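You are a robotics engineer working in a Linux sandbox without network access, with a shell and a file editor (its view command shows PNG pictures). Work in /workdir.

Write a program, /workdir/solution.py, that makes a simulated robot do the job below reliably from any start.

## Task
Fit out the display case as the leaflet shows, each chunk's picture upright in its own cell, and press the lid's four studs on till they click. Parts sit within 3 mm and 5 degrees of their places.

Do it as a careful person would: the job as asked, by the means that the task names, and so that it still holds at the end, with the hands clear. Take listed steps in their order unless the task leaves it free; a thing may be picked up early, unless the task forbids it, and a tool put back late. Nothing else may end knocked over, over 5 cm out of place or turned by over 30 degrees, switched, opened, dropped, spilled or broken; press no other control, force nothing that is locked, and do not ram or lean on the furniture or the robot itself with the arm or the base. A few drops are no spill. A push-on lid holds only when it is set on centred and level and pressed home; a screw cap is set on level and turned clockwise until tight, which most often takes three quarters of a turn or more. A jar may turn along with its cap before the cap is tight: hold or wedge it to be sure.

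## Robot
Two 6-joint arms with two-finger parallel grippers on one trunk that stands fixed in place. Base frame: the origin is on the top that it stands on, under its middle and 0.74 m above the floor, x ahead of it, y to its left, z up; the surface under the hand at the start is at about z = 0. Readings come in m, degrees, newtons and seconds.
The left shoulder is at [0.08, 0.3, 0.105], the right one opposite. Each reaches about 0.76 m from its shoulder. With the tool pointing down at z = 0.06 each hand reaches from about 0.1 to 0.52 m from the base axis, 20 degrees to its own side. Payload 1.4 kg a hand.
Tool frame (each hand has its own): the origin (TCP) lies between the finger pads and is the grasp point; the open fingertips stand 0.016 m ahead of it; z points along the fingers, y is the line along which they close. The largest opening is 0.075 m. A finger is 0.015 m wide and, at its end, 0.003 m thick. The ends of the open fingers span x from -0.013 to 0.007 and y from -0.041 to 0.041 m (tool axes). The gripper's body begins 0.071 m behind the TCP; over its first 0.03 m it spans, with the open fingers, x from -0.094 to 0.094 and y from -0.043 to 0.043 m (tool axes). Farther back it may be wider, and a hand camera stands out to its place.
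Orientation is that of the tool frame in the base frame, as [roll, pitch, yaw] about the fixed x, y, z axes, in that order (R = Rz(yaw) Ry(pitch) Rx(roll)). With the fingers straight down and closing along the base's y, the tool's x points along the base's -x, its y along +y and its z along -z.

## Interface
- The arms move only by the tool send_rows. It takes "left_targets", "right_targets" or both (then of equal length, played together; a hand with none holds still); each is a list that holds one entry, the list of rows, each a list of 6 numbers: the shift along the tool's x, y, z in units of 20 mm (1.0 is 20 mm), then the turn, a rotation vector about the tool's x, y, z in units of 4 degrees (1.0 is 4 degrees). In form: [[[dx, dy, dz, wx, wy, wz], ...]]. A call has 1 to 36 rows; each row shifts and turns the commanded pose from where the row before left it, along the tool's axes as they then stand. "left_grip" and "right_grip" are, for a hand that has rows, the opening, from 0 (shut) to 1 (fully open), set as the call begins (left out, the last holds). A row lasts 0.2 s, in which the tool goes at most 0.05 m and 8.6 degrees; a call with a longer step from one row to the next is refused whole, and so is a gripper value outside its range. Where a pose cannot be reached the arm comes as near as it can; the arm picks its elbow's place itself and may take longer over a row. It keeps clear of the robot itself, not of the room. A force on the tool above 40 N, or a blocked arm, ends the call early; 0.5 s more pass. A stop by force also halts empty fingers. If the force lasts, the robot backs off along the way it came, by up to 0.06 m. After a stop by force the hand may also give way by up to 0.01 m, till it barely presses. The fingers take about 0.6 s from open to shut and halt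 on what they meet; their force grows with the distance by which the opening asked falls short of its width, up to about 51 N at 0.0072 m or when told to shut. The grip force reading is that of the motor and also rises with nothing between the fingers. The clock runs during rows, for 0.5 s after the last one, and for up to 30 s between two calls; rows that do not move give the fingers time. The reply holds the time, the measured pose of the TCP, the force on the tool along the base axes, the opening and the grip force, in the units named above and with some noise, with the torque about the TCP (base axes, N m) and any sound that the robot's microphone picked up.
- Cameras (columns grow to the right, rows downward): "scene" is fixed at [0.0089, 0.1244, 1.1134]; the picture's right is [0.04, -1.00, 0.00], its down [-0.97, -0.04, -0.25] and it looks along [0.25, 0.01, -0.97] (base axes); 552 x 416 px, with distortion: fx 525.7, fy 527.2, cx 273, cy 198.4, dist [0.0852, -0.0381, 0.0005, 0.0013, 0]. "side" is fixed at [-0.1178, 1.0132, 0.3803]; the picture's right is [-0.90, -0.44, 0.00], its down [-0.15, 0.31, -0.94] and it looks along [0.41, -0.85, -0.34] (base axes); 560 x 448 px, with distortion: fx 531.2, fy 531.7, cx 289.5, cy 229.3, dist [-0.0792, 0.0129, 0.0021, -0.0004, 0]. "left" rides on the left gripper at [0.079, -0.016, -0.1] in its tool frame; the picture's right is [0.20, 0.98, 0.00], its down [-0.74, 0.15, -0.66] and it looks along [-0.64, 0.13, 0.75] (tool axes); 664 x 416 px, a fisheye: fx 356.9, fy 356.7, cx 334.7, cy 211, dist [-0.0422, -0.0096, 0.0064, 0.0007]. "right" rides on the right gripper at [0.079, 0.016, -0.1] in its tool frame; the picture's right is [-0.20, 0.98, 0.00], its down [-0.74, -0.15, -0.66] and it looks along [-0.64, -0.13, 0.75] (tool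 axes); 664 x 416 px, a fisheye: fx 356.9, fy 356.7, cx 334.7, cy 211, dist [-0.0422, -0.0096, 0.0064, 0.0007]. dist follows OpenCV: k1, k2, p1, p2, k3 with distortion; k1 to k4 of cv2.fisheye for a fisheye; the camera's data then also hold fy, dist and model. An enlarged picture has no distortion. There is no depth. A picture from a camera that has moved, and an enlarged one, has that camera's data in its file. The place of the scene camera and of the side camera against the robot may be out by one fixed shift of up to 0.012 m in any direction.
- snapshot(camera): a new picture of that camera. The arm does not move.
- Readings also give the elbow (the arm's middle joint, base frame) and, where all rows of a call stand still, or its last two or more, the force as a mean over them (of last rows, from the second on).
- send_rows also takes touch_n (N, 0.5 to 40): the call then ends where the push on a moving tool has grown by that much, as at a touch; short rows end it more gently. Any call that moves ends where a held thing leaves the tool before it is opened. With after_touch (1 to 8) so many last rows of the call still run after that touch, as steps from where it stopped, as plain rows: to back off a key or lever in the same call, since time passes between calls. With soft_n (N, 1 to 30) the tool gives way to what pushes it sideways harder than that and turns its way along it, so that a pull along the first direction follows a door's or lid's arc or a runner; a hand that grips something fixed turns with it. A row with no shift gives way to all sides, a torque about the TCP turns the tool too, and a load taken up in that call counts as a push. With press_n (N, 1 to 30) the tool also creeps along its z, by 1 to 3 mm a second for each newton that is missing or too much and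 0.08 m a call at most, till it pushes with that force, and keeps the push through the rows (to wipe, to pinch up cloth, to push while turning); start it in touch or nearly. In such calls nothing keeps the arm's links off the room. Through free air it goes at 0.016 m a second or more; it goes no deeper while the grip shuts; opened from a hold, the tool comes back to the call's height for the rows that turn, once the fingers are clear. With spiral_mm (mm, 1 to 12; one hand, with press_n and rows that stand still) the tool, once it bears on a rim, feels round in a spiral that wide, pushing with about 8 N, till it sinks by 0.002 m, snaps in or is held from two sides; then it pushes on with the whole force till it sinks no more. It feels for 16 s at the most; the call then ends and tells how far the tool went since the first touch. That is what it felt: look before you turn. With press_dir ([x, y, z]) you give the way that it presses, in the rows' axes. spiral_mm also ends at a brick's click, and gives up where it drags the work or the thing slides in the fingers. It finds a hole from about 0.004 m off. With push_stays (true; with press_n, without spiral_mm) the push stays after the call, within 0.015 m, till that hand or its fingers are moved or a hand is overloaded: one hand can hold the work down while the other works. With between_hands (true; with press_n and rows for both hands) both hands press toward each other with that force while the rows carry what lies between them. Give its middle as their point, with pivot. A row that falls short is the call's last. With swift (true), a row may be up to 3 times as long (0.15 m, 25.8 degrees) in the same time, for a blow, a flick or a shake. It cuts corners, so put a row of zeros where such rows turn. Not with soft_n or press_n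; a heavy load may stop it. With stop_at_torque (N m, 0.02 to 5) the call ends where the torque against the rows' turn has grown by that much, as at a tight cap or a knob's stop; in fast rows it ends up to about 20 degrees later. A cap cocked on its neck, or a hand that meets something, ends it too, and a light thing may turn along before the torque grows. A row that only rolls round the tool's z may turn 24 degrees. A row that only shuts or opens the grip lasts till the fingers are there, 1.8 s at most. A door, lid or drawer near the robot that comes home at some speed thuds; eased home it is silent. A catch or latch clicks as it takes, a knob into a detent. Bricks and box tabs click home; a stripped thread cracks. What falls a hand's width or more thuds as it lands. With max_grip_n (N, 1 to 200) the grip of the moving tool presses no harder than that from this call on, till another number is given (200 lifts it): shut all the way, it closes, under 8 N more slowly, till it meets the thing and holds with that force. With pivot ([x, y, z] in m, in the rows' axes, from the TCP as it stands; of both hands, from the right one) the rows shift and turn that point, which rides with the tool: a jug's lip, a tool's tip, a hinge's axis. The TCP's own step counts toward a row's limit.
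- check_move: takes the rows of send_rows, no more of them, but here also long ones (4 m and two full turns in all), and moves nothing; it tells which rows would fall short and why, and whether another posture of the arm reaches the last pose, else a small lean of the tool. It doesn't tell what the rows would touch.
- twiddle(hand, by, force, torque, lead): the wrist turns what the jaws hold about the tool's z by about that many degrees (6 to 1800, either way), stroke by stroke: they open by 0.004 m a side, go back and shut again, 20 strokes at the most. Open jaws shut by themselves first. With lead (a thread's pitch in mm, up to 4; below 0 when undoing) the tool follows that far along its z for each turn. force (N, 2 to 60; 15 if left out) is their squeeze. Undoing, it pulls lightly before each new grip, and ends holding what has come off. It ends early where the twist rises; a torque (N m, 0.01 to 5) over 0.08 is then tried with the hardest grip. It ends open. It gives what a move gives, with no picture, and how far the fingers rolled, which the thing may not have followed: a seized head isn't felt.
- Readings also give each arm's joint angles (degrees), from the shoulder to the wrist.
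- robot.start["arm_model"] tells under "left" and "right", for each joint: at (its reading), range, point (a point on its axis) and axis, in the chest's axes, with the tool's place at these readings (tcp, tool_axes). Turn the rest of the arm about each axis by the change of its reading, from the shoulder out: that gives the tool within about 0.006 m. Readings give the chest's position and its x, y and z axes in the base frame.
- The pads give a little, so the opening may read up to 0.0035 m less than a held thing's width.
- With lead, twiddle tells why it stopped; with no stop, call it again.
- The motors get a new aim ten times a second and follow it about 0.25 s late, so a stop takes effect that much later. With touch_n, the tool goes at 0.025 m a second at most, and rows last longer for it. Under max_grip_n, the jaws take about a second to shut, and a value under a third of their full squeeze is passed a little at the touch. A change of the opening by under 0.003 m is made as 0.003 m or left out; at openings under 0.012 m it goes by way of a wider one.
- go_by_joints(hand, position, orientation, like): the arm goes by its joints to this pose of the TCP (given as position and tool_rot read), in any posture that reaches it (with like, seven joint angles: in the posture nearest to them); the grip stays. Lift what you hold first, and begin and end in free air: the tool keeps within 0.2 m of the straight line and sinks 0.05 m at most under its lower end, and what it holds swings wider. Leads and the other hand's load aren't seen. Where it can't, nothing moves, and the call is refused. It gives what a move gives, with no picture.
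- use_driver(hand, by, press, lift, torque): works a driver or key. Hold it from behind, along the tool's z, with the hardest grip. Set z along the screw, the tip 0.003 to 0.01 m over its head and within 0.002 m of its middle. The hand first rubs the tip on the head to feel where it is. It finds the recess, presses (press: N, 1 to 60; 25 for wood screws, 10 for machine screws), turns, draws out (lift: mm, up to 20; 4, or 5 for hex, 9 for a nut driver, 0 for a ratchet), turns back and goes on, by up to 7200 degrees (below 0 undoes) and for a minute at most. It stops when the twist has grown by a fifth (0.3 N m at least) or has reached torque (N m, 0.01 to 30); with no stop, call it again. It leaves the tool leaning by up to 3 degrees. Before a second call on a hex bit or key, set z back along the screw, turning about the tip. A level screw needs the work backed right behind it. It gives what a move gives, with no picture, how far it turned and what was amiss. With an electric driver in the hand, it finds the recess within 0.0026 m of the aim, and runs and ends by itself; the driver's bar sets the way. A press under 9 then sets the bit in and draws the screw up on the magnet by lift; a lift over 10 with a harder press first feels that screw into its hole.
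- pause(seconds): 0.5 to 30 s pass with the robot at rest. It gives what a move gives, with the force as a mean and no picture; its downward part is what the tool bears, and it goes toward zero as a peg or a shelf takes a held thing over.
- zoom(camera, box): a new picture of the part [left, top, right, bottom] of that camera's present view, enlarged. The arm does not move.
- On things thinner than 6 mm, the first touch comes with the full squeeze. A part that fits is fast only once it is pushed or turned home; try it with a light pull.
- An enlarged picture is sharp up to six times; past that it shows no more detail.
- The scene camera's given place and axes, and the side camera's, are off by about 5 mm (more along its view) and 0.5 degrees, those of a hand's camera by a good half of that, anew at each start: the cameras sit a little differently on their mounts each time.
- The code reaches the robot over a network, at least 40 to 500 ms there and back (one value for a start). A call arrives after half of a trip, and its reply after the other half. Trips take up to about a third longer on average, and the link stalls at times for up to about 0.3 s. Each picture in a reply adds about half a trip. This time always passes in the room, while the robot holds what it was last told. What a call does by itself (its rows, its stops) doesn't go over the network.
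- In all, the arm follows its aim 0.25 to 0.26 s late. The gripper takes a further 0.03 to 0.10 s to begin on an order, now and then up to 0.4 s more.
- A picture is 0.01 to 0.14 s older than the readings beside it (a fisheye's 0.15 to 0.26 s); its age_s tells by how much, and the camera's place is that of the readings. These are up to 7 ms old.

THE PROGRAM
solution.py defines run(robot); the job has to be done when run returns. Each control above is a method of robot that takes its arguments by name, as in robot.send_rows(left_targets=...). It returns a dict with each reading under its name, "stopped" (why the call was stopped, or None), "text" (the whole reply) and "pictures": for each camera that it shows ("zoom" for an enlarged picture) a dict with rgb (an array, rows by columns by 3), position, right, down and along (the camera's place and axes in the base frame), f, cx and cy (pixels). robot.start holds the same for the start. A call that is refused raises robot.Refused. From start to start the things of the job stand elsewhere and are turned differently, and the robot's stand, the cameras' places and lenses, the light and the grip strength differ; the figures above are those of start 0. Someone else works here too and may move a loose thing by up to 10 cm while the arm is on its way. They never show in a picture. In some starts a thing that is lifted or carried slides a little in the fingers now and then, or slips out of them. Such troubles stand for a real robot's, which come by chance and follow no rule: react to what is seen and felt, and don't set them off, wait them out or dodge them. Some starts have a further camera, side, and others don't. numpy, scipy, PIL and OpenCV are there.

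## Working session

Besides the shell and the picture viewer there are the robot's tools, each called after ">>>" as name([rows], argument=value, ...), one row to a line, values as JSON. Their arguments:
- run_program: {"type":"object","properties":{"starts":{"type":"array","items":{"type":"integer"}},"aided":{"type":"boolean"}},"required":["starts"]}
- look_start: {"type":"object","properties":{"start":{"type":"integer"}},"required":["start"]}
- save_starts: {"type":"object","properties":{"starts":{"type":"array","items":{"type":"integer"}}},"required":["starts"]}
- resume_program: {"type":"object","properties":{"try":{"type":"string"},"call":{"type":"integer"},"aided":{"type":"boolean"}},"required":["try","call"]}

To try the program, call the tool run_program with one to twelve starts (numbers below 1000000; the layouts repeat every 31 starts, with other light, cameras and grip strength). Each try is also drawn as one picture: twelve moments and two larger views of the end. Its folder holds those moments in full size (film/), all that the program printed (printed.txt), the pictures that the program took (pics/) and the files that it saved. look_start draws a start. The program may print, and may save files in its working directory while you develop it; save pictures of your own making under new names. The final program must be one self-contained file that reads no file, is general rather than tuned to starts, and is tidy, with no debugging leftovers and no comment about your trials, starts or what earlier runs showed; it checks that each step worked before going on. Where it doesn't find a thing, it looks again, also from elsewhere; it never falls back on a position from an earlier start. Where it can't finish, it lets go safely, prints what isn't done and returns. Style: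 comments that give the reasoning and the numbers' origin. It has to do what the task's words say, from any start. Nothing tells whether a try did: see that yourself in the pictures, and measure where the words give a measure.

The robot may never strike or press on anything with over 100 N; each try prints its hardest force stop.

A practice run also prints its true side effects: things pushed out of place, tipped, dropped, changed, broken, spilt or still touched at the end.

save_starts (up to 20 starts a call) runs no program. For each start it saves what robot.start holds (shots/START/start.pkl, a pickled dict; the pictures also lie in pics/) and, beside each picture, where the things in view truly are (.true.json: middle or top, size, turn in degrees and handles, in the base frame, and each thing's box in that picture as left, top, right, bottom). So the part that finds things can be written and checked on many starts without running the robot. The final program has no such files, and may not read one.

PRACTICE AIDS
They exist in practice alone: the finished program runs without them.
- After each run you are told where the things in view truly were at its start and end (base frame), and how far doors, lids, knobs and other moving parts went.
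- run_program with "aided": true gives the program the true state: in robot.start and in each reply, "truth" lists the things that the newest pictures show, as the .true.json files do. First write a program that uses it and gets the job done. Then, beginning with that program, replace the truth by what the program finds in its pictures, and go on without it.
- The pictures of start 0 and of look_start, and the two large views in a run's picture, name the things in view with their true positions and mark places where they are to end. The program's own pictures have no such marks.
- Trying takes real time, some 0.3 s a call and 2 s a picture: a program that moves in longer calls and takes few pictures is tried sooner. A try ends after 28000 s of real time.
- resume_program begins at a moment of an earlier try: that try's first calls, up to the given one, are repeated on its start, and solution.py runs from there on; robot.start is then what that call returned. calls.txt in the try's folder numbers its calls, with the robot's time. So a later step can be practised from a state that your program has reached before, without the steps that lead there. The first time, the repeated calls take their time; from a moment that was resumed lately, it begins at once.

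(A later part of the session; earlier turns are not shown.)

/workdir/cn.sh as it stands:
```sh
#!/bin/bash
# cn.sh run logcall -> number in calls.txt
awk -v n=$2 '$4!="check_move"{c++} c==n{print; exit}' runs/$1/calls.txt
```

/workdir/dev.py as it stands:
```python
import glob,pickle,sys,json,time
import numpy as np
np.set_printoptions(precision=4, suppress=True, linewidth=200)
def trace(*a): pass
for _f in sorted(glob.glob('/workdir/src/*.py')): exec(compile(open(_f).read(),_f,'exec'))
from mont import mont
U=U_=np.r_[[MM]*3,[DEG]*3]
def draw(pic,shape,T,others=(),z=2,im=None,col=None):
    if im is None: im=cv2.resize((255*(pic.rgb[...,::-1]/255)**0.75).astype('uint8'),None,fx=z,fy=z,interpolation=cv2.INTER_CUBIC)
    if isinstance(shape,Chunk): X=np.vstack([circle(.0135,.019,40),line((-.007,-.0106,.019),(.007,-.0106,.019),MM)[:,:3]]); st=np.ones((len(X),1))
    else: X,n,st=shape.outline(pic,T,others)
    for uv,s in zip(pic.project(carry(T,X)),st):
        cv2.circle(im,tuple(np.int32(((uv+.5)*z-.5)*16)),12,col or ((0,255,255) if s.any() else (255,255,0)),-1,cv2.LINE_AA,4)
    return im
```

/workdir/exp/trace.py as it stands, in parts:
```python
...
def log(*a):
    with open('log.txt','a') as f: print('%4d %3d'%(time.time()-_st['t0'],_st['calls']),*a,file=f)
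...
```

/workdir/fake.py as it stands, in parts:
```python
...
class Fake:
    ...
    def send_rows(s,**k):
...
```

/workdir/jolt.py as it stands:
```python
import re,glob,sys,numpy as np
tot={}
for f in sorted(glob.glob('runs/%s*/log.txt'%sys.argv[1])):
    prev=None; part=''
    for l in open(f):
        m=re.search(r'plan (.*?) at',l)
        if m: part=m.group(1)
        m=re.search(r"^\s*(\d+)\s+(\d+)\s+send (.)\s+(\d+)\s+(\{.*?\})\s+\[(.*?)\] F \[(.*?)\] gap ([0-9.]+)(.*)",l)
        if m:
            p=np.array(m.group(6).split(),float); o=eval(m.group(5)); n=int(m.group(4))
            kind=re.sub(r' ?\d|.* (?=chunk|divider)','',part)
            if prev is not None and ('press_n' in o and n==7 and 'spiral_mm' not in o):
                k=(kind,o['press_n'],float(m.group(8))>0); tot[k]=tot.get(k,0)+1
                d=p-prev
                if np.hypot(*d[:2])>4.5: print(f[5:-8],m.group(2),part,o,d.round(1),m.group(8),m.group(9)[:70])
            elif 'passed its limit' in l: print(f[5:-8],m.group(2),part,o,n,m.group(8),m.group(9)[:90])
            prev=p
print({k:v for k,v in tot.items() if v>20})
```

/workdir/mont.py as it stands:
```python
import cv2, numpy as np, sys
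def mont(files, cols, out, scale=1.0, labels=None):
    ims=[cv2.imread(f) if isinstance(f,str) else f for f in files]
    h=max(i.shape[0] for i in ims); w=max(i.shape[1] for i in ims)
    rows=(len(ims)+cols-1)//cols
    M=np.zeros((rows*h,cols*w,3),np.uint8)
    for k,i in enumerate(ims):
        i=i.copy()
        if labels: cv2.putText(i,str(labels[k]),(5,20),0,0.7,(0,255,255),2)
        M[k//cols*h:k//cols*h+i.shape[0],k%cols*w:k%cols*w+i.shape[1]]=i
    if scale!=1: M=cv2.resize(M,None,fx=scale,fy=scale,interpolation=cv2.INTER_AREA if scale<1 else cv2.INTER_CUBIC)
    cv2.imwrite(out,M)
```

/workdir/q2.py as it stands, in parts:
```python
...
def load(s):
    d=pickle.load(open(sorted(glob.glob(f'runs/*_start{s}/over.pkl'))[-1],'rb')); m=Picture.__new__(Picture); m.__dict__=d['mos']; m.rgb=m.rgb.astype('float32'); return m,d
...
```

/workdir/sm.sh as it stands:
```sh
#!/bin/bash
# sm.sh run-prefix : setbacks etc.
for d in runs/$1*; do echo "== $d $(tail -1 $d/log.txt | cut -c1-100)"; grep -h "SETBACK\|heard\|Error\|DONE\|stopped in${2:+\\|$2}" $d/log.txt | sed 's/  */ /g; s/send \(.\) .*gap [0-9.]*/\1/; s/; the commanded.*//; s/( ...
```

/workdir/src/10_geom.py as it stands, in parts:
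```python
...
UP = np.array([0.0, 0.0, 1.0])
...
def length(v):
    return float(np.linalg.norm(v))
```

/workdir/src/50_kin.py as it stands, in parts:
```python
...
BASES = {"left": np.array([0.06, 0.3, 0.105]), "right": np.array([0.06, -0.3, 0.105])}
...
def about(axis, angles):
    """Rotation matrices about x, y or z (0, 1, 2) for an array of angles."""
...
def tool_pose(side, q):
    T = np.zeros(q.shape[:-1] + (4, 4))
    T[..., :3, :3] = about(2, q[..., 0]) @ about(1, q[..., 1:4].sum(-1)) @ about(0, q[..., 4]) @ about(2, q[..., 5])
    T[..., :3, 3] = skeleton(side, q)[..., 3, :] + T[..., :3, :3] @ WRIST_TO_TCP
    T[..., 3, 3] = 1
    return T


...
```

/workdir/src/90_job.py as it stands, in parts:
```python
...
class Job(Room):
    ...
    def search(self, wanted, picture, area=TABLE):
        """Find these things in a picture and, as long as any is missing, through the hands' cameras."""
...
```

```bash
cd /workdir && grep -h END runs/043*/log.txt | cut -c1-140; python3 jolt.py 043 | cut -c1-200 | head -20; ./sm.sh 043_start104 "inspected" 40; ./sm.sh 043_start103 "" 10
```

```text
1560 529 END re 0.4/-1 ye 1.5/0 bl 0.6/0 pi 0.9/0 gr 1.2/0 bl 0.5/-1 or 1.4/0 pu 2.0/0
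1467 502 END re 1.0/0 ye 1.0/0 bl 0.0/0 pi 2.2/0 gr 0.0/0 bl 0.0/0 or 1.0/1 pu 1.0/0
1361 500 END re 0.4/-1 ye 1.2/0 bl 1.5/1 pi 1.3/1 gr 2.8/0 bl 0.7/0 or 0.3/1 pu 1.2/1
1738 522 END re 1.5/0 ye 1.4/0 bl 1.0/0 pi 0.8/1 gr 1.5/0 bl 0.5/0 or 1.5/1 pu 0.8/1
1417 513 END re 9.9/0 ye 8.2/-1 bl 6.5/1 pi 5.1/3 gr 9.4/0 bl 9.6/1 or 7.8/-2 pu 7.1/3
1407 539 END re 0.8/0 ye 0.5/0 bl 1.4/0 pi 0.9/0 gr 1.5/0 bl 0.6/0 or 0.5/0 pu 0.8/0
1727 577 END re 1.9/-1 ye 0.2/0 bl 1.6/0 pi 0.6/0 gr 0.6/-1 bl 1.1/-1 or 2.3/-1 pu 2.6/0
1615 542 END re 0.6/-1 ye 1.5/0 bl 0.7/0 pi 0.9/0 gr 0.5/-1 bl 1.5/-1 or 0.6/0 pu 2.6/0
2142 772 END re 0.2/-1 ye 1.2/0 bl 0.7/0 pi 1.2/0 gr 1.1/0 bl 0.4/-1 or 0.6/0 pu 2.2/0
1531 575 END re 2.0/0 ye 0.0/0 bl 2.0/1 pi 1.4/0 gr 1.0/0 bl 1.4/1 or 1.0/-1 pu 1.0/0
1388 558 END re 0.4/-1 ye 1.1/0 bl 0.2/0 pi 0.6/0 gr 0.5/-1 bl 1.4/0 or 2.4/0 pu 1.2/0
1507 535 END re 4.7/1 ye 2.4/1 bl 2.0/0 pi 3.2/0 gr 4.5/2 bl 2.5/0 or 1.8/1 pu 0.7/1
043_start101 462 stud 3 {'press_n': 2.5, 'left_grip': 0.25} [ 6.   5.  -1.3] 0.0188  
043_start104 480 stud 3 {'press_n': 2.5, 'left_grip': 0.25} [ 5.9 -0.5 -3.4] 0.0191  
043_start93 617 stud 2 {'press_n': 30} [  7.1 -14.4 -11.7] 0.0  
043_start93 632 stud 2 {'press_n': 30} [ 15.6  -7.5 -31.8] 0.0  
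043_start97 69 short divider 1 {'left_grip': 0.15} 5 0.0111  stopped in row 1 (left hand): the force on the tool passed its limit at 40 N (the reading
043_start99 434 stud 2 {'press_n': 2.5, 'left_grip': 0.25} [ 2.2 -4.6 -2.2] 0.0186  
043_start99 463 stud 3 {'press_n': 7.14} [4.5 2.6 1.3] 0.0147  
{('divider', 12, True): 48, ('divider', 4.29, True): 48, ('divider', 1.53, True): 48, ('chunk', 2, True): 159, ('stud', 3, True): 44, ('stud', 20, True): 44, ('stud', 7.14, True): 44, ('stud', 2.5, Tr
== runs/043_start104 1417 513 DONE
 786 260 SETBACK#1 the black chunk was not where it had been @ install place fetch take sight_part sight expect
 990 357 inspected red chunk [ 0.8 -0.07 0.01 -0. -0. 0.16]
 990 357 inspected blue chunk [-1.1 -0. -0. -0. 0. 0.09]
 990 357 inspected pink chunk [ 0.49 0.36 0. 0. -0. -0.63]
 990 357 inspected green chunk [-0.26 -0.16 -0. 0. 0. 0. ]
 990 357 inspected black chunk [ 0.25 0.44 0. 0. -0. 0.06]
 990 357 inspected orange chunk [-0.27 -0.1 0. 0. 0. 0.35]
 990 357 inspected purple chunk [ 0.38 0.01 -0. 0. -0. -0.39]
 992 359 inspected yellow chunk [ 0.19 1.05 -0. 0. -0. 0.07]
1164 428 l heard: snap
1232 451 l stopped in row 7 (left hand): it sank and bears again, or is held from two sides
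1237 452 l heard: snap
1417 513 DONE
== runs/043_start103 1738 522 DONE
 169 33 l stopped in row 6 (left hand): the held thing left the tool
 169 33 SETBACK#1 the left arm was held up @ install place fetch take withdraw move follow
 196 46 l stopped in row 6 (left hand): the held thing left the tool
 196 46 SETBACK#2 the left arm was held up @ install place fetch take withdraw move follow
 750 248 SETBACK#3 the blue chunk does not sit in its place @ install place check_seated
 873 299 SETBACK#4 the green chunk was not where it had been @ install place fetch take sight_part sight
1050 380 SETBACK#5 the orange chunk does not sit in its place @ install place check_seated
1326 476 SETBACK#6 the lid did not go down into its seat @ install place slot_in
1501 520 SETBACK#7 the case was not where it had been @ install place slot_in see_both sight
1512 521 SETBACK#8 no room to fold the left arm @ set_aside may_go make_way park
```

```bash
cd /workdir && awk '$2>=365' runs/043_start104/log.txt | grep "press_n\|LEFT\|left_grip': 0.43\|thumb\|touch\|sought\|fit#.*case\|surpr" | awk '/fit#/{s=$0; sub(/.* d \[ */,"",s); split(s,a," "); if(a[1]*a[1]+a[2]*a[2]<6) next} {print}' | sed 's/ sd .*//; s/  */ /g; s/_grip//; s/^ *[0-9]* //' | cut -c1-130 | head -80
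```

```text
370 fit#236 case right 1 share 0.75 n 384 d [-3.03 -0.09 7.2 -0.16 1.17 -0.03]
370 surprise 6.476392113292529
370 surprise 4.890651436551007
379 send r 21 {'press_n': 4} [229.9 166.2 67.3] F [0.4, -1.26, 3.76] gap 0.0211 
381 send r 7 {'press_n': 12} [230.1 166.1 67. ] F [0.73, -0.48, 9.77] gap 0.0211 
382 send r 7 {'press_n': 4.29} [230.1 166.3 67.4] F [-1.04, -3.05, 2.72] gap 0.0211 
383 send r 7 {'press_n': 1.53} [230. 166.4 67.6] F [-1.37, -3.79, 0.94] gap 0.0211 
386 LEFT lid [-0. 0. 11.5 0. 0. 0. ] max 11.5 TRUE [-1. -0.1 12.5] yaw -0 tilt 0
388 send l 16 {'left': 0.43} [408. 323.4 105.4] F [-1.51, -0.27, -0.5] gap 0.0322 
399 fit#252 case left 1 share 0.90 n 527 d [-1.15 2.52 0.25 0.11 -0.08 0.02]
414 send l 7 {'press_n': 3} [288.8 32.6 58. ] F [0.01, -0.03, 0.68] gap 0.0146 
414 touch [ 0.07 0.17 2.73 -0.04 0.11 0.04]
414 sought [ 0.07 0.17 2.73 -0.04 0.11 0.04]
415 send l 7 {'press_n': 20} [288.6 32.8 54.1] F [-3.09, -0.84, 16.93] gap 0.0146 
416 send l 7 {'press_n': 7.14} [289. 32.6 55.5] F [-2.8, 0.6, 9.23] gap 0.0146 
417 send l 7 {'press_n': 2.5, 'left': 0.25} [289.3 33.1 53.1] F [-0.73, -0.02, 2.69] gap 0.0186 
418 send l 5 {'left': 0.43} [288.7 34.3 53.2] F [-1.27, 1.49, 1.14] gap 0.0316 
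420 LEFT stud 1 [-0.3 0.9 0.6 -0.9 0. -0. ] max 0.9 TRUE [ 0.3 2.1 11.5] yaw -55 tilt 0
427 send l 7 {'press_n': 4} [287.4 25.7 72.9] F [-0.1, 0.47, 3.88] gap 0.0 
427 thumb [-1.37 -0.44 3.65 -0.07 0.21 -0.1 ]
428 send l 7 {'press_n': 30} [284.8 27.3 64.5] F [1.34, 4.51, 23.29] gap 0.0 heard: snap
429 send l 7 {'press_n': 10.71} [286.8 25.6 71. ] F [0.66, 3.25, 14.93] gap 0.0 
430 send l 7 {'press_n': 3.83} [287. 25.7 71.7] F [-0.9, 2.14, 4.9] gap 0.0 
432 send l 18 {'left': 0.43} [490.3 527.8 102.3] F [-2.4, -1.4, -0.73] gap 0.032 
450 send l 7 {'press_n': 3} [304.4 295.4 67.6] F [0.18, 0.85, 3.34] gap 0.0145 
450 touch [ 0.2 -0.41 8.56 0.08 -0.07 0.09]
451 send l 7 {'press_n': 8, 'spiral_mm': 6} [304.5 298.2 62.2] F [-0.1, 0.73, 7.89] gap 0.0145 stopped in row 7 (left hand): it sa
451 sought [-1.98 -0.27 3.16 1.49 -2.39 -0.19]
452 send l 7 {'press_n': 20} [304.1 297.3 59.6] F [-0.51, 2.55, 18.11] gap 0.0145 heard: snap
453 send l 7 {'press_n': 7.14} [304.3 297.5 60.4] F [-1.31, 0.39, 7.94] gap 0.0145 
454 send l 7 {'press_n': 2.5, 'left': 0.25} [303.6 298.4 56.6] F [-0.07, 0.58, 3.06] gap 0.0185 
455 send l 5 {'left': 0.43} [306. 298.9 56.6] F [1.59, 0.84, 5.96] gap 0.0314 
457 LEFT stud 2 [-0.9 -0.4 1.2 0.7 -1.5 0. ] max 1.4 TRUE [ 0.6 -0.3 9.5] yaw 82 tilt 0
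458 send l 26 {'left': 0.43} [389.8 152.6 104.8] F [-0.41, 0.08, 0.3] gap 0.0314 
476 send l 7 {'press_n': 3} [178.8 300.7 63.5] F [0.47, -0.05, 0.46] gap 0.0148 
476 touch [ 0.05 -0.02 5.3 0.02 -0.16 -0.03]
477 send l 7 {'press_n': 8, 'spiral_mm': 6} [180. 299.2 62.2] F [-0.02, -0.01, 8.53] gap 0.0148 the left tool went since the first
477 sought [ 1.45 -0.77 3.65 -1.98 3.16 -1.28]
478 send l 7 {'press_n': 20} [179.6 299.6 60.2] F [-0.17, 3.98, 19.87] gap 0.0149 heard: snap
479 send l 7 {'press_n': 7.14} [182.1 299. 61. ] F [-2.3, 3.89, 7.78] gap 0.0149 
480 send l 7 {'press_n': 2.5, 'left': 0.25} [188. 298.5 57.6] F [-1.55, 2.16, 2.22] gap 0.0191 
481 send l 5 {'left': 0.43} [186.6 301.1 57.9] F [-1.14, 3.83, 8.62] gap 0.0317 
483 fit#299 case left 1 share 0.94 n 532 d [-1.39 2.4 0.29 0.07 -0.02 -1.25]
483 LEFT stud 3 [ 0.1 -0.7 3.1 -0.4 1.7 -1.4] max 3.3 TRUE [92.8 92.8 9.5] yaw 37 tilt 0
484 send l 12 {'left': 0.43} [393.1 56.6 105.2] F [-1.98, 1.17, -0.89] gap 0.0322 
506 send l 7 {'press_n': 3} [157. 39.6 63.3] F [0.13, -0.15, 1.58] gap 0.0148 
506 touch [-0.47 0.35 3.95 0.22 -0.07 0.32]
506 sought [-0.47 0.35 3.95 0.22 -0.07 0.32]
507 send l 7 {'press_n': 20} [156.2 39.4 60.9] F [4.5, -0.28, 18.83] gap 0.0148 heard: snap
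508 send l 7 {'press_n': 7.14} [156.6 38.8 61.6] F [1.18, 1.2, 7.6] gap 0.0146 
509 send l 7 {'press_n': 2.5, 'left': 0.25} [155.9 39.9 59.3] F [0.02, 0.92, 2.83] gap 0.0187 
510 send l 5 {'left': 0.43} [155.7 39.5 59.5] F [0.52, -0.91, 2.05] gap 0.0317 
512 LEFT stud 4 [ 0. 0.1 2.2 -0.8 0.3 0.5] max 2.3 TRUE [ 33.5 125.1 9.5] yaw -40 tilt 0
```

```bash
cd /workdir && awk '$2>=375' runs/043_start99/log.txt | grep "press_n\|LEFT\|thumb\|fit#.*case\|surpr" | awk '/fit#/{s=$0; sub(/.* d \[ */,"",s); split(s,a," "); if(a[1]*a[1]+a[2]*a[2]<6) next} {print}' | sed 's/ sd .*//; s/  */ /g; s/_grip//; s/^ *[0-9]* //' | cut -c1-120 | sed -n '/^4[56]/p' | head -30
```

```text
460 send l 7 {'press_n': 3} [152.7 301.2 60.3] F [0.01, 0.02, 0.8] gap 0.0147 
461 send l 7 {'press_n': 8, 'spiral_mm': 6} [154.1 302. 57.7] F [1.55, 1.86, 8.66] gap 0.0147 left hand out of reach, ap
462 send l 7 {'press_n': 20} [153.8 302.3 56.5] F [3.22, 2.85, 19.9] gap 0.0147 heard: snap
463 send l 7 {'press_n': 7.14} [158.3 304.9 57.8] F [0.58, 0.6, 6.31] gap 0.0147 
464 send l 7 {'press_n': 2.5, 'left': 0.25} [160.4 307.5 56.5] F [-0.12, 0.01, 2.8] gap 0.0186 
467 fit#281 case left 1 share 0.95 n 490 d [-1.34 2.87 0.21 -0.06 0.04 -0.71]
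467 LEFT stud 3 [-1.8 0.8 2.4 -1.1 -0.2 -0. ] max 2.6 TRUE [ -48.3 -155.7 -30.5] yaw -17 tilt 0
```

```bash
cd /workdir && ./cn.sh 043_start104 476; cat > exp/raw.py <<'E'
import numpy as np
from scipy.spatial.transform import Rotation as Rot
CH='red yellow blue pink green black orange purple'.split()
def truth(robot):
    T=robot.snapshot(camera='scene')['truth']+robot.snapshot(camera='left')['truth']
    c=[t for t in T if t['name'].startswith('disp')][0]; R=Rot.from_euler('z',c['yaw'],degrees=True).as_matrix()
    D={t['name'].split()[0]:np.array(t['centre'])*1000 for t in T}
    return 'case',np.array(c['centre'])*1000,c['yaw'],c['tilt'],'chunks',[D[k].round().astype(int).tolist() for k in ('red','pink') if k in D]
def run(robot):
    r=robot.start
    def show(t,r,tr=True): print(t,np.round(np.array(r['left_position'])*1000,1),r['left_tool_rot'],r['left_contact_force'],r['left_ft_torque'],r['left_finger_gap'],r.get('heard') or '',(r.get('stopped') or '')[:60],r['clock'],*(truth(robot) if tr else ()))
    show('start',r)
    R=Rot.from_euler('xyz',r['left_tool_rot'],degrees=True).as_matrix()
    d=list(R.T@[0,0,-1]); still=[[[0]*6]*7]
    def press(f,n=7,tr=True,**k): r=robot.send_rows(left_targets=[[[0]*6]*n],press_n=f,press_dir=d,**k); show(f,r,tr); return r
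E
cp exp/raw.py solution.py; cat >> solution.py <<'E'
    press(8,spiral_mm=6); press(20); press(7.14); press(2.5,left_grip=0.25)
    r=robot.send_rows(left_targets=still,left_grip=0.43); show('open',r)
E
```

```text
488 962.0 s send_rows
```

>>> resume_program(try="043_start104", call=488, aided=true)

```text
start 104: the program ran to its end; ended at 988 s after 17 calls; force stops 0; side effects: case lid is still touched; picture: runs/044_start104/film.png
truly, at the start (base frame, m): display case middle [0.231, 0.161, 0.024], turned -94.0 degrees; long divider middle [0.328, 0.48, 0.019], turned -73.0 degrees; short divider middle [0.237, 0.451, 0.019], turned -73.0 degrees; short divider middle [0.267, 0.461, 0.019], turned -73.0 degrees; short divider middle [0.298, 0.47, 0.019], turned -73.0 degrees; red painted chunk middle [0.321, -0.113, 0.01], turned 106.0 degrees; yellow painted chunk middle [0.283, -0.21, 0.01], turned -178.0 degrees; blue painted chunk middle [0.418, -0.315, 0.01], turned 100.0 degrees; pink painted chunk middle [0.368, 0.205, 0.01], turned 147.0 degrees; green painted chunk middle [0.382, -0.025, 0.01], turned 170.0 degrees; black painted chunk middle [0.224, -0.25, 0.01], turned -29.0 degrees; orange painted chunk middle [0.218, -0.148, 0.01], turned -3.0 degrees; purple painted chunk middle [0.293, -0.42, 0.01], turned -152.0 degrees; clear lid middle [0.538, -0.172, 0.012], turned 168.0 degrees; press stud middle [0.404, 0.326, 0.008], turned 115.0 degrees; press stud middle [0.528, 0.539, 0.008], turned 84.0 degrees
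truly, at the end (base frame, m): display case middle [0.233, 0.159, 0.024], turned -95.0 degrees; long divider middle [0.232, 0.159, 0.022], turned -95.0 degrees; short divider middle [0.226, 0.091, 0.022], turned -5.0 degrees; short divider middle [0.238, 0.226, 0.022], turned -5.0 degrees; short divider middle [0.232, 0.159, 0.022], turned -5.0 degrees; red painted chunk middle [0.272, 0.257, 0.018], turned -95.0 degrees; yellow painted chunk middle [0.268, 0.19, 0.018], turned -95.0 degrees; blue painted chunk middle [0.261, 0.123, 0.018], turned -95.0 degrees; pink painted chunk middle [0.255, 0.054, 0.018], turned -95.0 degrees; green painted chunk middle [0.21, 0.263, 0.018], turned -95.0 degrees; black painted chunk middle [0.205, 0.195, 0.018], turned -95.0 degrees; orange painted chunk middle [0.199, 0.128, 0.018], turned -95.0 degrees; purple painted chunk middle [0.193, 0.06, 0.018], turned -95.0 degrees; clear lid middle [0.233, 0.158, 0.048], turned -95.0 degrees; press stud middle [0.286, 0.015, 0.048], turned -119.0 degrees; press stud middle [0.309, 0.292, 0.048], turned -13.0 degrees
start [178.8 301.   63.6] [-179.1, -3.1, -151.2] [0.4, -0.6, 0.8] [0.0, 0.02, 0.0] 0.0148   962.0 case [231. 161.  24.] -94.0 0 chunks [[270, 260, 18], [254, 57, 18]]
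8 [180. 299.  62.] [178.0, -5.6, -152.2] [-1.2, 3.2, 9.8] [0.01, 0.0, -0.03] 0.0148   979.4 case [231. 161.  24.] -94.0 0 chunks [[270, 260, 18], [254, 57, 18]]
20 [179.6 299.2  60.5] [177.7, -5.7, -152.2] [0.4, 3.6, 20.1] [-0.09, -0.11, -0.01] 0.0149 snap  981.5 case [231. 161.  24.] -94.0 0 chunks [[270, 259, 18], [254, 57, 18]]
7.14 [179.9 299.2  60.9] [177.8, -5.6, -152.2] [-2.8, 2.7, 6.4] [-0.17, -0.07, 0.02] 0.0149   983.7 case [231. 161.  24.] -94.0 0 chunks [[270, 259, 18], [254, 57, 18]]
2.5 [187.4 298.7  57.8] [178.7, -4.2, -151.9] [-1.6, 1.0, 2.9] [-0.01, -0.02, -0.04] 0.0191   985.9 case [233. 159.  24.] -95.0 0 chunks [[272, 257, 18], [255, 54, 18]]
open [192.4 295.9  57.3] [-179.9, -3.6, -151.5] [-0.7, 0.5, 1.8] [0.01, 0.02, -0.04] 0.032   988.2 case [233. 159.  24.] -95.0 0 chunks [[272, 257, 18], [255, 54, 18]]
```

```bash
cd /workdir && cp exp/raw.py solution.py; cat >> solution.py <<'E'
    for k in range(4): show('pause',robot.pause(seconds=0.5))
E
sed -n 488,495p runs/043_start104/calls.txt
```

```text
488 962.0 s send_rows
489 979.2 s send_rows
490 981.1 s send_rows
491 983.1 s send_rows
492 985.1 s send_rows
493 986.9 s send_rows
494 988.8 s send_rows
495 988.9 s snapshot
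```

>>> resume_program(try="043_start104", call=491, aided=true)

```text
start 104: the program ran to its end; ended at 988 s after 14 calls; force stops 0; side effects: case stud3 is still touched; picture: runs/045_start104/film.png
truly, at the start (base frame, m): display case middle [0.231, 0.161, 0.024], turned -94.0 degrees; long divider middle [0.328, 0.48, 0.019], turned -73.0 degrees; short divider middle [0.237, 0.451, 0.019], turned -73.0 degrees; short divider middle [0.267, 0.461, 0.019], turned -73.0 degrees; short divider middle [0.298, 0.47, 0.019], turned -73.0 degrees; red painted chunk middle [0.321, -0.113, 0.01], turned 106.0 degrees; yellow painted chunk middle [0.283, -0.21, 0.01], turned -178.0 degrees; blue painted chunk middle [0.418, -0.315, 0.01], turned 100.0 degrees; pink painted chunk middle [0.368, 0.205, 0.01], turned 147.0 degrees; green painted chunk middle [0.382, -0.025, 0.01], turned 170.0 degrees; black painted chunk middle [0.224, -0.25, 0.01], turned -29.0 degrees; orange painted chunk middle [0.218, -0.148, 0.01], turned -3.0 degrees; purple painted chunk middle [0.293, -0.42, 0.01], turned -152.0 degrees; clear lid middle [0.538, -0.172, 0.012], turned 168.0 degrees; press stud middle [0.404, 0.326, 0.008], turned 115.0 degrees; press stud middle [0.528, 0.539, 0.008], turned 84.0 degrees
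truly, at the end (base frame, m): display case middle [0.232, 0.16, 0.024], turned -95.0 degrees; long divider middle [0.232, 0.16, 0.022], turned -95.0 degrees; short divider middle [0.226, 0.092, 0.022], turned -5.0 degrees; short divider middle [0.238, 0.228, 0.022], turned -5.0 degrees; short divider middle [0.232, 0.16, 0.022], turned -5.0 degrees; red painted chunk middle [0.272, 0.258, 0.018], turned -95.0 degrees; yellow painted chunk middle [0.267, 0.191, 0.018], turned -95.0 degrees; blue painted chunk middle [0.261, 0.125, 0.018], turned -95.0 degrees; pink painted chunk middle [0.255, 0.055, 0.018], turned -95.0 degrees; green painted chunk middle [0.21, 0.264, 0.018], turned -95.0 degrees; black painted chunk middle [0.205, 0.196, 0.018], turned -95.0 degrees; orange painted chunk middle [0.198, 0.129, 0.018], turned -95.0 degrees; purple painted chunk middle [0.193, 0.061, 0.018], turned -95.0 degrees; clear lid middle [0.232, 0.16, 0.048], turned -95.0 degrees; press stud middle [0.285, 0.016, 0.048], turned -120.0 degrees; press stud middle [0.309, 0.293, 0.048], turned -13.0 degrees
start [182.1 299.1  61. ] [178.1, -5.2, -152.4] [-3.3, 3.6, 1.3] [-0.23, -0.04, 0.01] 0.0149   983.1 case [232. 160.  24.] -95.0 0 chunks [[272, 258, 18], [255, 56, 18]]
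pause [182.2 299.1  60.9] [178.1, -5.2, -152.4] [-3.2, 3.5, 1.7] [-0.17, -0.05, -0.02] 0.0149   984.4 case [232. 160.  24.] -95.0 0 chunks [[272, 258, 18], [255, 56, 18]]
pause [182.2 299.1  60.9] [178.1, -5.2, -152.3] [-3.2, 4.4, 2.4] [-0.17, -0.04, 0.01] 0.0149   985.6 case [232. 160.  24.] -95.0 0 chunks [[272, 258, 18], [255, 56, 18]]
pause [182.3 299.   60.9] [178.1, -5.2, -152.3] [-2.8, 3.7, 2.1] [-0.17, -0.04, 0.0] 0.0149   986.9 case [232. 160.  24.] -95.0 0 chunks [[272, 258, 18], [255, 55, 18]]
pause [182.3 299.   60.9] [178.1, -5.2, -152.3] [-3.5, 4.2, 1.8] [-0.19, -0.04, 0.0] 0.0149   988.1 case [232. 160.  24.] -95.0 0 chunks [[272, 258, 18], [255, 55, 18]]
```

```bash
cd /workdir && cp exp/raw.py solution.py; awk '$2>=481 && $2<=484 || $2>=505' runs/043_start104/log.txt | grep "send\|fit#.*case" | sed 's/ sd .*//; s/  */ /g; s/_grip//; s/^ *[0-9]* //' | cut -c1-120
```

```text
481 send l 5 {'left': 0.43} [186.6 301.1 57.9] F [-1.14, 3.83, 8.62] gap 0.0317 
482 send l 7 {} [194.6 297.9 101.8] F [0.07, 0.47, -0.78] gap 0.0322 
483 fit#299 case left 1 share 0.94 n 532 d [-1.39 2.4 0.29 0.07 -0.02 -1.25]
484 send l 12 {'left': 0.43} [393.1 56.6 105.2] F [-1.98, 1.17, -0.89] gap 0.0322 
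505 send l 4 {} [157.4 39.7 69.4] F [-0.15, -0.3, -0.02] gap 0.0148 
506 send l 7 {'press_n': 3} [157. 39.6 63.3] F [0.13, -0.15, 1.58] gap 0.0148 
507 send l 7 {'press_n': 20} [156.2 39.4 60.9] F [4.5, -0.28, 18.83] gap 0.0148 heard: snap
508 send l 7 {'press_n': 7.14} [156.6 38.8 61.6] F [1.18, 1.2, 7.6] gap 0.0146 
509 send l 7 {'press_n': 2.5, 'left': 0.25} [155.9 39.9 59.3] F [0.02, 0.92, 2.83] gap 0.0187 
510 send l 5 {'left': 0.43} [155.7 39.5 59.5] F [0.52, -0.91, 2.05] gap 0.0317 
511 send l 7 {} [159. 37.3 104.2] F [0.26, -0.3, -0.97] gap 0.0317 
512 fit#316 case left 1 share 0.88 n 718 d [-1.32 0.13 0.19 -0.13 -0.04 0.14]
513 send l 15 {} [298.5 340.9 158.4] F [0.02, -0.61, 0.28] gap 0.0317 
```

>>> resume_program(try="043_start104", call=494, aided=true)

```text
start 104: the program ran to its end; ended at 989 s after 2 calls; force stops 0; side effects: none; picture: runs/046_start104/film.png
truly, at the start (base frame, m): display case middle [0.231, 0.161, 0.024], turned -94.0 degrees; long divider middle [0.328, 0.48, 0.019], turned -73.0 degrees; short divider middle [0.237, 0.451, 0.019], turned -73.0 degrees; short divider middle [0.267, 0.461, 0.019], turned -73.0 degrees; short divider middle [0.298, 0.47, 0.019], turned -73.0 degrees; red painted chunk middle [0.321, -0.113, 0.01], turned 106.0 degrees; yellow painted chunk middle [0.283, -0.21, 0.01], turned -178.0 degrees; blue painted chunk middle [0.418, -0.315, 0.01], turned 100.0 degrees; pink painted chunk middle [0.368, 0.205, 0.01], turned 147.0 degrees; green painted chunk middle [0.382, -0.025, 0.01], turned 170.0 degrees; black painted chunk middle [0.224, -0.25, 0.01], turned -29.0 degrees; orange painted chunk middle [0.218, -0.148, 0.01], turned -3.0 degrees; purple painted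 chunk middle [0.293, -0.42, 0.01], turned -152.0 degrees; clear lid middle [0.538, -0.172, 0.012], turned 168.0 degrees; press stud middle [0.404, 0.326, 0.008], turned 115.0 degrees; press stud middle [0.528, 0.539, 0.008], turned 84.0 degrees
truly, at the end (base frame, m): display case middle [0.234, 0.162, 0.024], turned -95.0 degrees; long divider middle [0.234, 0.162, 0.022], turned -95.0 degrees; short divider middle [0.228, 0.094, 0.022], turned -5.0 degrees; short divider middle [0.24, 0.23, 0.022], turned -6.0 degrees; short divider middle [0.234, 0.162, 0.022], turned -5.0 degrees; red painted chunk middle [0.273, 0.251, 0.018], turned -95.0 degrees; yellow painted chunk middle [0.269, 0.185, 0.018], turned -96.0 degrees; blue painted chunk middle [0.261, 0.119, 0.018], turned -94.0 degrees; pink painted chunk middle [0.254, 0.053, 0.018], turned -92.0 degrees; green painted chunk middle [0.211, 0.257, 0.018], turned -95.0 degrees; black painted chunk middle [0.206, 0.189, 0.018], turned -94.0 degrees; orange painted chunk middle [0.2, 0.123, 0.018], turned -97.0 degrees; purple painted chunk middle [0.195, 0.056, 0.018], turned -92.0 degrees; clear lid middle [0.233, 0.163, 0.048], turned -95.0 degrees; press stud middle [0.286, 0.018, 0.048], turned -120.0 degrees; press stud middle [0.312, 0.295, 0.048], turned -13.0 degrees
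start [194.6 297.8 101.7] [-179.9, -2.6, -151.6] [0.1, -0.1, -0.5] [-0.01, -0.01, -0.01] 0.0322   988.8 case [234. 162.  24.] -95.0 0 chunks [[273, 251, 18], [254, 53, 18]]
```

>>> resume_program(try="043_start104", call=492, aided=true)

```text
start 104: the program ran to its end; ended at 985 s after 2 calls; force stops 0; side effects: case lid is still touched; case stud3 is still touched; picture: runs/047_start104/film.png
truly, at the start (base frame, m): display case middle [0.231, 0.161, 0.024], turned -94.0 degrees; long divider middle [0.328, 0.48, 0.019], turned -73.0 degrees; short divider middle [0.237, 0.451, 0.019], turned -73.0 degrees; short divider middle [0.267, 0.461, 0.019], turned -73.0 degrees; short divider middle [0.298, 0.47, 0.019], turned -73.0 degrees; red painted chunk middle [0.321, -0.113, 0.01], turned 106.0 degrees; yellow painted chunk middle [0.283, -0.21, 0.01], turned -178.0 degrees; blue painted chunk middle [0.418, -0.315, 0.01], turned 100.0 degrees; pink painted chunk middle [0.368, 0.205, 0.01], turned 147.0 degrees; green painted chunk middle [0.382, -0.025, 0.01], turned 170.0 degrees; black painted chunk middle [0.224, -0.25, 0.01], turned -29.0 degrees; orange painted chunk middle [0.218, -0.148, 0.01], turned -3.0 degrees; purple painted chunk middle [0.293, -0.42, 0.01], turned -152.0 degrees; clear lid middle [0.538, -0.172, 0.012], turned 168.0 degrees; press stud middle [0.404, 0.326, 0.008], turned 115.0 degrees; press stud middle [0.528, 0.539, 0.008], turned 84.0 degrees
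truly, at the end (base frame, m): display case middle [0.233, 0.158, 0.024], turned -95.0 degrees; long divider middle [0.233, 0.158, 0.022], turned -95.0 degrees; short divider middle [0.227, 0.091, 0.022], turned -5.0 degrees; short divider middle [0.239, 0.226, 0.022], turned -5.0 degrees; short divider middle [0.233, 0.158, 0.022], turned -5.0 degrees; red painted chunk middle [0.273, 0.257, 0.018], turned -95.0 degrees; yellow painted chunk middle [0.268, 0.189, 0.018], turned -95.0 degrees; blue painted chunk middle [0.261, 0.123, 0.018], turned -95.0 degrees; pink painted chunk middle [0.256, 0.054, 0.018], turned -95.0 degrees; green painted chunk middle [0.211, 0.263, 0.018], turned -95.0 degrees; black painted chunk middle [0.206, 0.195, 0.018], turned -95.0 degrees; orange painted chunk middle [0.199, 0.128, 0.018], turned -95.0 degrees; purple painted chunk middle [0.193, 0.06, 0.018], turned -95.0 degrees; clear lid middle [0.233, 0.158, 0.048], turned -95.0 degrees; press stud middle [0.286, 0.014, 0.048], turned -120.0 degrees; press stud middle [0.31, 0.291, 0.048], turned -13.0 degrees
start [188.  298.8  57.7] [178.6, -4.2, -151.9] [-0.9, 1.8, 5.4] [0.0, -0.01, -0.03] 0.0191   985.1 case [233. 158.  24.] -95.0 0 chunks [[273, 257, 18], [256, 54, 18]]
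```

```bash
cd /workdir && cp exp/raw.py solution.py; cat >> solution.py <<'E'
    def reset(): 
        r=robot.send_rows(left_targets=[[list(np.array(d)*0.05)+[0,0,0]]*8],touch_n=0.5); show('reset',r); print(r['stopped'])
    reset()
    show('pause',robot.pause(seconds=0.5),False)
    r=robot.send_rows(left_targets=still,left_grip=0.43); show('open',r)
E
```

```text
(no output)
```

>>> resume_program(try="043_start104", call=490, aided=true)

```text
start 104: the program ran to its end; ended at 986 s after 9 calls; force stops 0; side effects: none; picture: runs/048_start104/film.png
truly, at the start (base frame, m): display case middle [0.231, 0.161, 0.024], turned -94.0 degrees; long divider middle [0.328, 0.48, 0.019], turned -73.0 degrees; short divider middle [0.237, 0.451, 0.019], turned -73.0 degrees; short divider middle [0.267, 0.461, 0.019], turned -73.0 degrees; short divider middle [0.298, 0.47, 0.019], turned -73.0 degrees; red painted chunk middle [0.321, -0.113, 0.01], turned 106.0 degrees; yellow painted chunk middle [0.283, -0.21, 0.01], turned -178.0 degrees; blue painted chunk middle [0.418, -0.315, 0.01], turned 100.0 degrees; pink painted chunk middle [0.368, 0.205, 0.01], turned 147.0 degrees; green painted chunk middle [0.382, -0.025, 0.01], turned 170.0 degrees; black painted chunk middle [0.224, -0.25, 0.01], turned -29.0 degrees; orange painted chunk middle [0.218, -0.148, 0.01], turned -3.0 degrees; purple painted chunk middle [0.293, -0.42, 0.01], turned -152.0 degrees; clear lid middle [0.538, -0.172, 0.012], turned 168.0 degrees; press stud middle [0.404, 0.326, 0.008], turned 115.0 degrees; press stud middle [0.528, 0.539, 0.008], turned 84.0 degrees
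truly, at the end (base frame, m): display case middle [0.231, 0.161, 0.024], turned -94.0 degrees; long divider middle [0.231, 0.161, 0.022], turned -94.0 degrees; short divider middle [0.225, 0.093, 0.022], turned -4.0 degrees; short divider middle [0.236, 0.229, 0.022], turned -4.0 degrees; short divider middle [0.23, 0.161, 0.022], turned -4.0 degrees; red painted chunk middle [0.27, 0.259, 0.018], turned -95.0 degrees; yellow painted chunk middle [0.266, 0.192, 0.018], turned -94.0 degrees; blue painted chunk middle [0.26, 0.126, 0.018], turned -94.0 degrees; pink painted chunk middle [0.254, 0.057, 0.018], turned -95.0 degrees; green painted chunk middle [0.208, 0.265, 0.018], turned -95.0 degrees; black painted chunk middle [0.203, 0.197, 0.018], turned -94.0 degrees; orange painted chunk middle [0.197, 0.13, 0.018], turned -94.0 degrees; purple painted chunk middle [0.192, 0.061, 0.018], turned -95.0 degrees; clear lid middle [0.231, 0.161, 0.048], turned -94.0 degrees; press stud middle [0.285, 0.017, 0.048], turned -119.0 degrees; press stud middle [0.306, 0.294, 0.048], turned -12.0 degrees
start [179.6 299.5  60.4] [177.8, -5.7, -152.3] [0.6, 3.2, 21.1] [-0.09, -0.05, -0.02] 0.0149 snap  981.1 case [231. 161.  24.] -94.0 0 chunks [[270, 259, 18], [254, 57, 18]]
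reset [178.6 300.1  61. ] [177.5, -5.7, -152.4] [-0.5, 0.9, 3.4] [-0.19, -0.07, 0.01] 0.0149  stopped in row 2 (left hand): the force on the tool changed  982.3 case [231. 161.  24.] -94.0 0 chunks [[270, 259, 18], [254, 57, 18]]
stopped in row 2 (left hand): the force on the tool changed by as much as was asked; the commanded pose now lies on the row's line, as far along as the tool got
pause [178.7 300.   60.9] [177.5, -5.7, -152.4] [-0.9, 1.0, 3.8] [-0.13, -0.12, 0.03] 0.0149   983.6
open [178.6 300.   60.6] [177.4, -5.9, -152.5] [-0.7, 0.4, 0.6] [0.02, 0.03, -0.01] 0.0319   985.8 case [231. 161.  24.] -94.0 0 chunks [[270, 259, 18], [254, 57, 18]]
```

```bash
cd /workdir && ./cn.sh 039_start93 473; cp exp/raw.py solution.py; cat >> solution.py <<'E'
    def dnow(r): return Rot.from_euler('xyz',r['left_tool_rot'],degrees=True).as_matrix().T@[0,0,-1]
    for mode in 'same','new','same','new':
        d=list(dnow(r))
        r=press(30,tr=False)
        if mode=='same': print([l for l in r['text'].split('\n') if not l.startswith(('left_','right_','chest','clock'))])
        e=np.array(d) if mode=='same' else dnow(r)
        r=robot.send_rows(left_targets=[[list(e*0.05)+[0,0,0]]*12],touch_n=0.5); show('reset '+mode,r,False)
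        r=robot.pause(seconds=0.5); show('pause',r,False)
        r=robot.send_rows(left_targets=[[list(-dnow(r)*0.15)+[0,0,0]]*4+[[0]*6]*3]); show('up12',r,False)
        d=list(dnow(r)); r=press(4,tr=False)
E
```

```text
483 1091.0 s send_rows
```

>>> resume_program(try="039_start93", call=483, aided=true)

```text
start 93: the program ran to its end; ended at 1128 s after 22 calls; force stops 0; side effects: case lid is still touched; case stud0 is still touched; picture: runs/049_start93/film.png
truly, at the start (base frame, m): display case middle [0.363, 0.103, 0.024], turned -176.0 degrees; long divider middle [0.249, 0.432, 0.019], turned -110.0 degrees; short divider middle [0.159, 0.465, 0.019], turned -110.0 degrees; short divider middle [0.189, 0.454, 0.019], turned -110.0 degrees; short divider middle [0.219, 0.443, 0.019], turned -110.0 degrees; red painted chunk middle [0.191, 0.226, 0.01], turned -88.0 degrees; yellow painted chunk middle [0.093, 0.0, 0.01], turned 175.0 degrees; blue painted chunk middle [0.348, -0.129, 0.01], turned 149.0 degrees; pink painted chunk middle [0.434, 0.325, 0.01], turned 30.0 degrees; green painted chunk middle [0.15, -0.174, 0.01], turned 97.0 degrees; black painted chunk middle [0.329, -0.037, 0.01], turned 19.0 degrees; orange painted chunk middle [0.321, -0.21, 0.01], turned -28.0 degrees; purple painted chunk middle [0.228, -0.159, 0.01], turned 4.0 degrees; clear lid middle [0.559, -0.132, 0.012], turned -2.0 degrees; press stud middle [0.098, 0.561, 0.008], turned 155.0 degrees; press stud middle [0.407, 0.451, 0.008], turned -112.0 degrees
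truly, at the end (base frame, m): display case middle [0.364, 0.103, 0.024], turned -177.0 degrees; long divider middle [0.364, 0.103, 0.022], turned -177.0 degrees; short divider middle [0.296, 0.099, 0.022], turned 93.0 degrees; short divider middle [0.432, 0.107, 0.022], turned 94.0 degrees; short divider middle [0.364, 0.103, 0.022], turned 93.0 degrees; red painted chunk middle [0.466, 0.078, 0.018], turned -177.0 degrees; yellow painted chunk middle [0.399, 0.075, 0.018], turned -176.0 degrees; blue painted chunk middle [0.332, 0.07, 0.018], turned -177.0 degrees; pink painted chunk middle [0.263, 0.066, 0.018], turned -176.0 degrees; green painted chunk middle [0.463, 0.14, 0.018], turned -177.0 degrees; black painted chunk middle [0.396, 0.136, 0.018], turned -176.0 degrees; orange painted chunk middle [0.328, 0.132, 0.018], turned -176.0 degrees; purple painted chunk middle [0.261, 0.128, 0.018], turned -176.0 degrees; clear lid middle [0.364, 0.104, 0.047], turned 3.0 degrees; press stud middle [0.506, 0.047, 0.05], turned 131.0 degrees; press stud middle [0.407, 0.451, 0.008], turned -112.0 degrees
start [507.9  52.2  70.6] [-178.5, 22.6, 154.6] [1.4, -0.2, 5.9] [0.0, 0.0, 0.01] 0.0   1091.0 case [364. 103.  24.] -177.0 0 chunks [[466, 78, 18], [263, 66, 18]]
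30 [508.3  52.   61.4] [-178.4, 24.0, 154.7] [-7.4, 3.3, 26.6] [0.04, 0.02, 0.02] 0.0   1093.9
["left joints allow a turn about the tool's z of: [120.0, -110.0]"]
reset same [510.6  50.9  68.9] [-178.5, 24.7, 154.6] [-4.5, 2.2, 6.9] [-0.02, 0.01, -0.01] 0.0  stopped in row 2 (left hand): the force on the tool changed  1095.0
pause [511.5  50.6  68.9] [-178.5, 23.9, 154.6] [-4.5, 2.2, 7.3] [-0.02, 0.02, -0.01] 0.0   1096.3
up12 [509.8  51.6  73.9] [-178.7, 22.9, 154.6] [-2.5, 1.3, -0.1] [0.01, 0.01, -0.02] 0.0   1098.5
4 [509.3  52.1  70.2] [-178.7, 22.9, 154.6] [-2.6, 1.3, 5.0] [-0.02, -0.01, 0.0] 0.0   1100.6
30 [510.6  51.5  60.7] [-178.6, 24.4, 154.7] [-6.8, 2.9, 25.0] [0.01, -0.01, -0.01] 0.0   1102.8
reset new [516.4  47.8  63.4] [-178.4, 26.2, 154.7] [-0.7, 0.1, 0.7] [-0.04, 0.0, 0.01] 0.0  stopped in row 3 (left hand): the force on the tool changed  1104.0
pause [516.4  47.8  63.5] [-178.4, 26.2, 154.7] [-1.4, 0.3, -0.3] [0.0, -0.02, -0.01] 0.0   1105.3
up12 [511.7  50.2  73.3] [-178.5, 24.9, 154.6] [-1.7, 0.8, -0.8] [0.01, -0.04, 0.01] 0.0   1107.6
4 [513.1  50.1  69.8] [-178.5, 25.3, 154.7] [-1.5, 1.5, 2.7] [0.01, -0.01, 0.0] 0.0   1109.7
30 [528.5  41.3  36.4] [-178.2, 29.8, 154.8] [2.0, -1.4, 5.0] [0.08, 0.09, 0.0] 0.0   1111.9
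["left joints allow a turn about the tool's z of: [120.0, -110.0]"]
reset same [530.5  39.9  37.6] [-178.1, 30.4, 154.9] [-0.8, 0.7, -0.4] [-0.02, -0.02, 0.0] 0.0  stopped in row 3 (left hand): the force on the tool changed  1113.2
pause [530.1  40.1  37.4] [-178.1, 30.3, 154.9] [-0.8, -0.2, 0.1] [-0.03, -0.05, 0.01] 0.0   1114.4
up12 [528.2  40.9  46.1] [-178.2, 29.7, 154.9] [-0.2, 0.5, -1.0] [-0.02, 0.02, 0.0] 0.0   1116.6
4 [532.1  38.3  32.6] [-178.1, 31.2, 154.9] [0.5, -1.2, 1.5] [0.01, -0.01, -0.03] 0.0   1118.8
30 [543.6  31.9  10.3] [-177.4, 35.1, 155.3] [4.8, -0.8, 23.6] [1.16, 2.82, -0.08] 0.0   1120.9
reset new [545.6  30.4  15.5] [-177.1, 35.9, 155.5] [2.2, 0.3, 9.9] [0.46, 1.15, -0.14] 0.0  stopped in row 1 (left hand): the force on the tool changed  1121.9
pause [545.6  30.4  15.5] [-177.1, 35.9, 155.5] [1.6, -1.0, 9.8] [0.47, 1.16, -0.03] 0.0   1123.2
up12 [543.2  31.3  20.2] [-177.2, 35.0, 155.4] [1.1, 0.0, -0.5] [-0.02, -0.02, 0.01] 0.0   1125.5
4 [545.2  29.9  15.7] [-177.1, 36.0, 155.4] [1.3, 0.5, 9.0] [0.43, 1.08, -0.02] 0.0   1127.7
```

```bash
cd /workdir && sed -n 34p exp/trace.py | cut -c1-400; cat > cmp.py <<'E'
from dev import *
import re
from scipy.optimize import least_squares
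D=[]
for f in sorted(glob.glob('runs/03[3-9]*/log.txt')+glob.glob('runs/043*/log.txt')):
    M={}
    try:
        g=open(f[:-7]+'meas.pkl','rb')
        while True: m=pickle.load(g); M[m['n']]=m
    except Exception: pass
    n=0;prev=None
    for l in open(f):
        m=re.search(r'fit#(\d+)',l)
        if m and int(m.group(1)) in M: n=int(m.group(1))
        m=re.search(r"send (.)\s+(\d+)\s+(\{.*?\})\s+\[(.*?)\] F \[(.*?)\] gap ([0-9.]+)(.*)",l)
        if m:
            p=np.array(m.group(4).split(),float); o=eval(m.group(3)); F=np.array(eval(m.group(5)))
            if o.get('press_n')==30 and n and np.hypot(*(p-prev)[:2])<4: D.append((M[n]['side'],M[n]['q'],F-Fp,f))
            prev=p; Fp=F
print(len(D))
def Jv(side,q):
    T=tool_pose(side,q+np.vstack([np.zeros(6),1e-5*np.eye(6)]))@[0,0,0.0155,1]
    return ((T[1:]-T[0])/1e-5)[:,:3].T
Js=[Jv(s,q) for s,q,_,_ in D]
def res(x):
    c=np.exp([x[0],0,x[1],x[2],x[3],x[3]]); out=[]
    for J,(s,q,F,f) in zip(Js,D):
        P=np.linalg.solve(J*c@J.T,UP); out+=list(P[:2]/P[2]-F[:2]/F[2])
    return np.array(out)
r=least_squares(res,[0,0,1,2],loss='soft_l1',f_scale=0.05); print(np.exp(r.x),np.median(np.abs(r.fun)))
for J,(s,q,F,f) in list(zip(Js,D))[::8]:
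    Rz=about(2,-q[0]); c=np.exp([r.x[0],0,r.x[1],r.x[2],r.x[3],r.x[3]]); P=np.linalg.solve(J*c@J.T,UP); P0=np.linalg.solve(J*[1,1,1,8,8,8]@J.T,UP); T=tool_pose(s,q)
    print(f[5:16],'r %.2f'%length(T[:2,3]-BASES[s][:2]),'z',(Rz@T[:3,2])[:2].round(2),'F',(Rz@F/F[2])[:2].round(2),'fit',(Rz@P/P[2])[:2].round(2),'nom',(Rz@P0/P0[2])[:2].round(2))
E
export OMP_NUM_THREADS=1 PYTHONPATH=.:$PYTHONPATH; python3 cmp.py
```

```text
            with open('meas.pkl','ab') as f: pickle.dump(dict(n=_st['n'],name=thing.name,side=arm.side,q=arm.q,load=arm.load and arm.load.name,held=job.hand_of(thing) is arm,parent=getattr(thing.parent,'name',None),G=fit.T,info=fit.information,pull=fit.pull,guess=inverse(cam.T)@thing.T,doubt=doubt,T=thing.T,cam=cam.local,err=arm.error.copy(),truth=_st.get('truth'),share=fit.share,F=arm.reply[arm.s
158
[ 2.7255  0.1565  5.0632 32.8313] 0.028884581238215093
033_start47 r 0.41 z [-0.02 -0.01] F [-0.07  0.18] fit [-0.1   0.18] nom [-0.16  0.16]
033_start54 r 0.34 z [-0.04 -0.04] F [0.01 0.17] fit [0.05 0.19] nom [-0.01  0.17]
033_start58 r 0.46 z [0.02 0.09] F [-0.18 -0.22] fit [-0.17 -0.23] nom [-0.21 -0.2 ]
034_start62 r 0.46 z [0.01 0.16] F [-0.14 -0.28] fit [-0.19 -0.27] nom [-0.22 -0.24]
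034_start68 r 0.37 z [0.02 0.01] F [ 0.05 -0.1 ] fit [ 0.06 -0.09] nom [-0.01 -0.08]
036_start64 r 0.29 z [-0.07 -0.03] F [-0.11 -0.19] fit [-0.05 -0.17] nom [-0.12 -0.16]
036_start74 r 0.46 z [0.06 0.08] F [-0.12 -0.24] fit [-0.18 -0.22] nom [-0.23 -0.19]
037_start78 r 0.44 z [0.05 0.04] F [-0.12 -0.17] fit [-0.19 -0.2 ] nom [-0.24 -0.17]
037_start83 r 0.42 z [ 0.03 -0.05] F [-0.1   0.18] fit [-0.16  0.21] nom [-0.21  0.19]
039_start76 r 0.35 z [ 0.05 -0.01] F [0.11 0.08] fit [0.03 0.09] nom [-0.03  0.08]
039_start88 r 0.38 z [-0.04  0.03] F [-0.01  0.12] fit [-0.08  0.16] nom [-0.14  0.14]
039_start88 r 0.38 z [-0.04  0.03] F [-0.02  0.14] fit [-0.07  0.16] nom [-0.13  0.14]
039_start88 r 0.38 z [-0.04  0.03] F [-0.04  0.17] fit [-0.08  0.16] nom [-0.14  0.14]
039_start88 r 0.38 z [-0.04  0.03] F [-0.02  0.16] fit [-0.08  0.16] nom [-0.14  0.14]
039_start91 r 0.43 z [-0.    0.02] F [-0.13 -0.17] fit [-0.14 -0.18] nom [-0.19 -0.16]
039_start93 r 0.51 z [ 0.38 -0.01] F [-0.09 -0.  ] fit [-0.31  0.01] nom [-0.36  0.01]
039_start94 r 0.43 z [-0.04 -0.1 ] F [-0.13  0.22] fit [-0.13  0.23] nom [-0.17  0.2 ]
043_start10 r 0.34 z [0.02 0.01] F [ 0.07 -0.11] fit [ 0.04 -0.12] nom [-0.02 -0.11]
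043_start10 r 0.34 z [ 0.04 -0.01] F [-0.04 -0.17] fit [-0.07 -0.18] nom [-0.14 -0.16]
043_start93 r 0.51 z [0.35 0.12] F [-0.42 -0.03] fit [-0.29 -0.03] nom [-0.34 -0.03]
```

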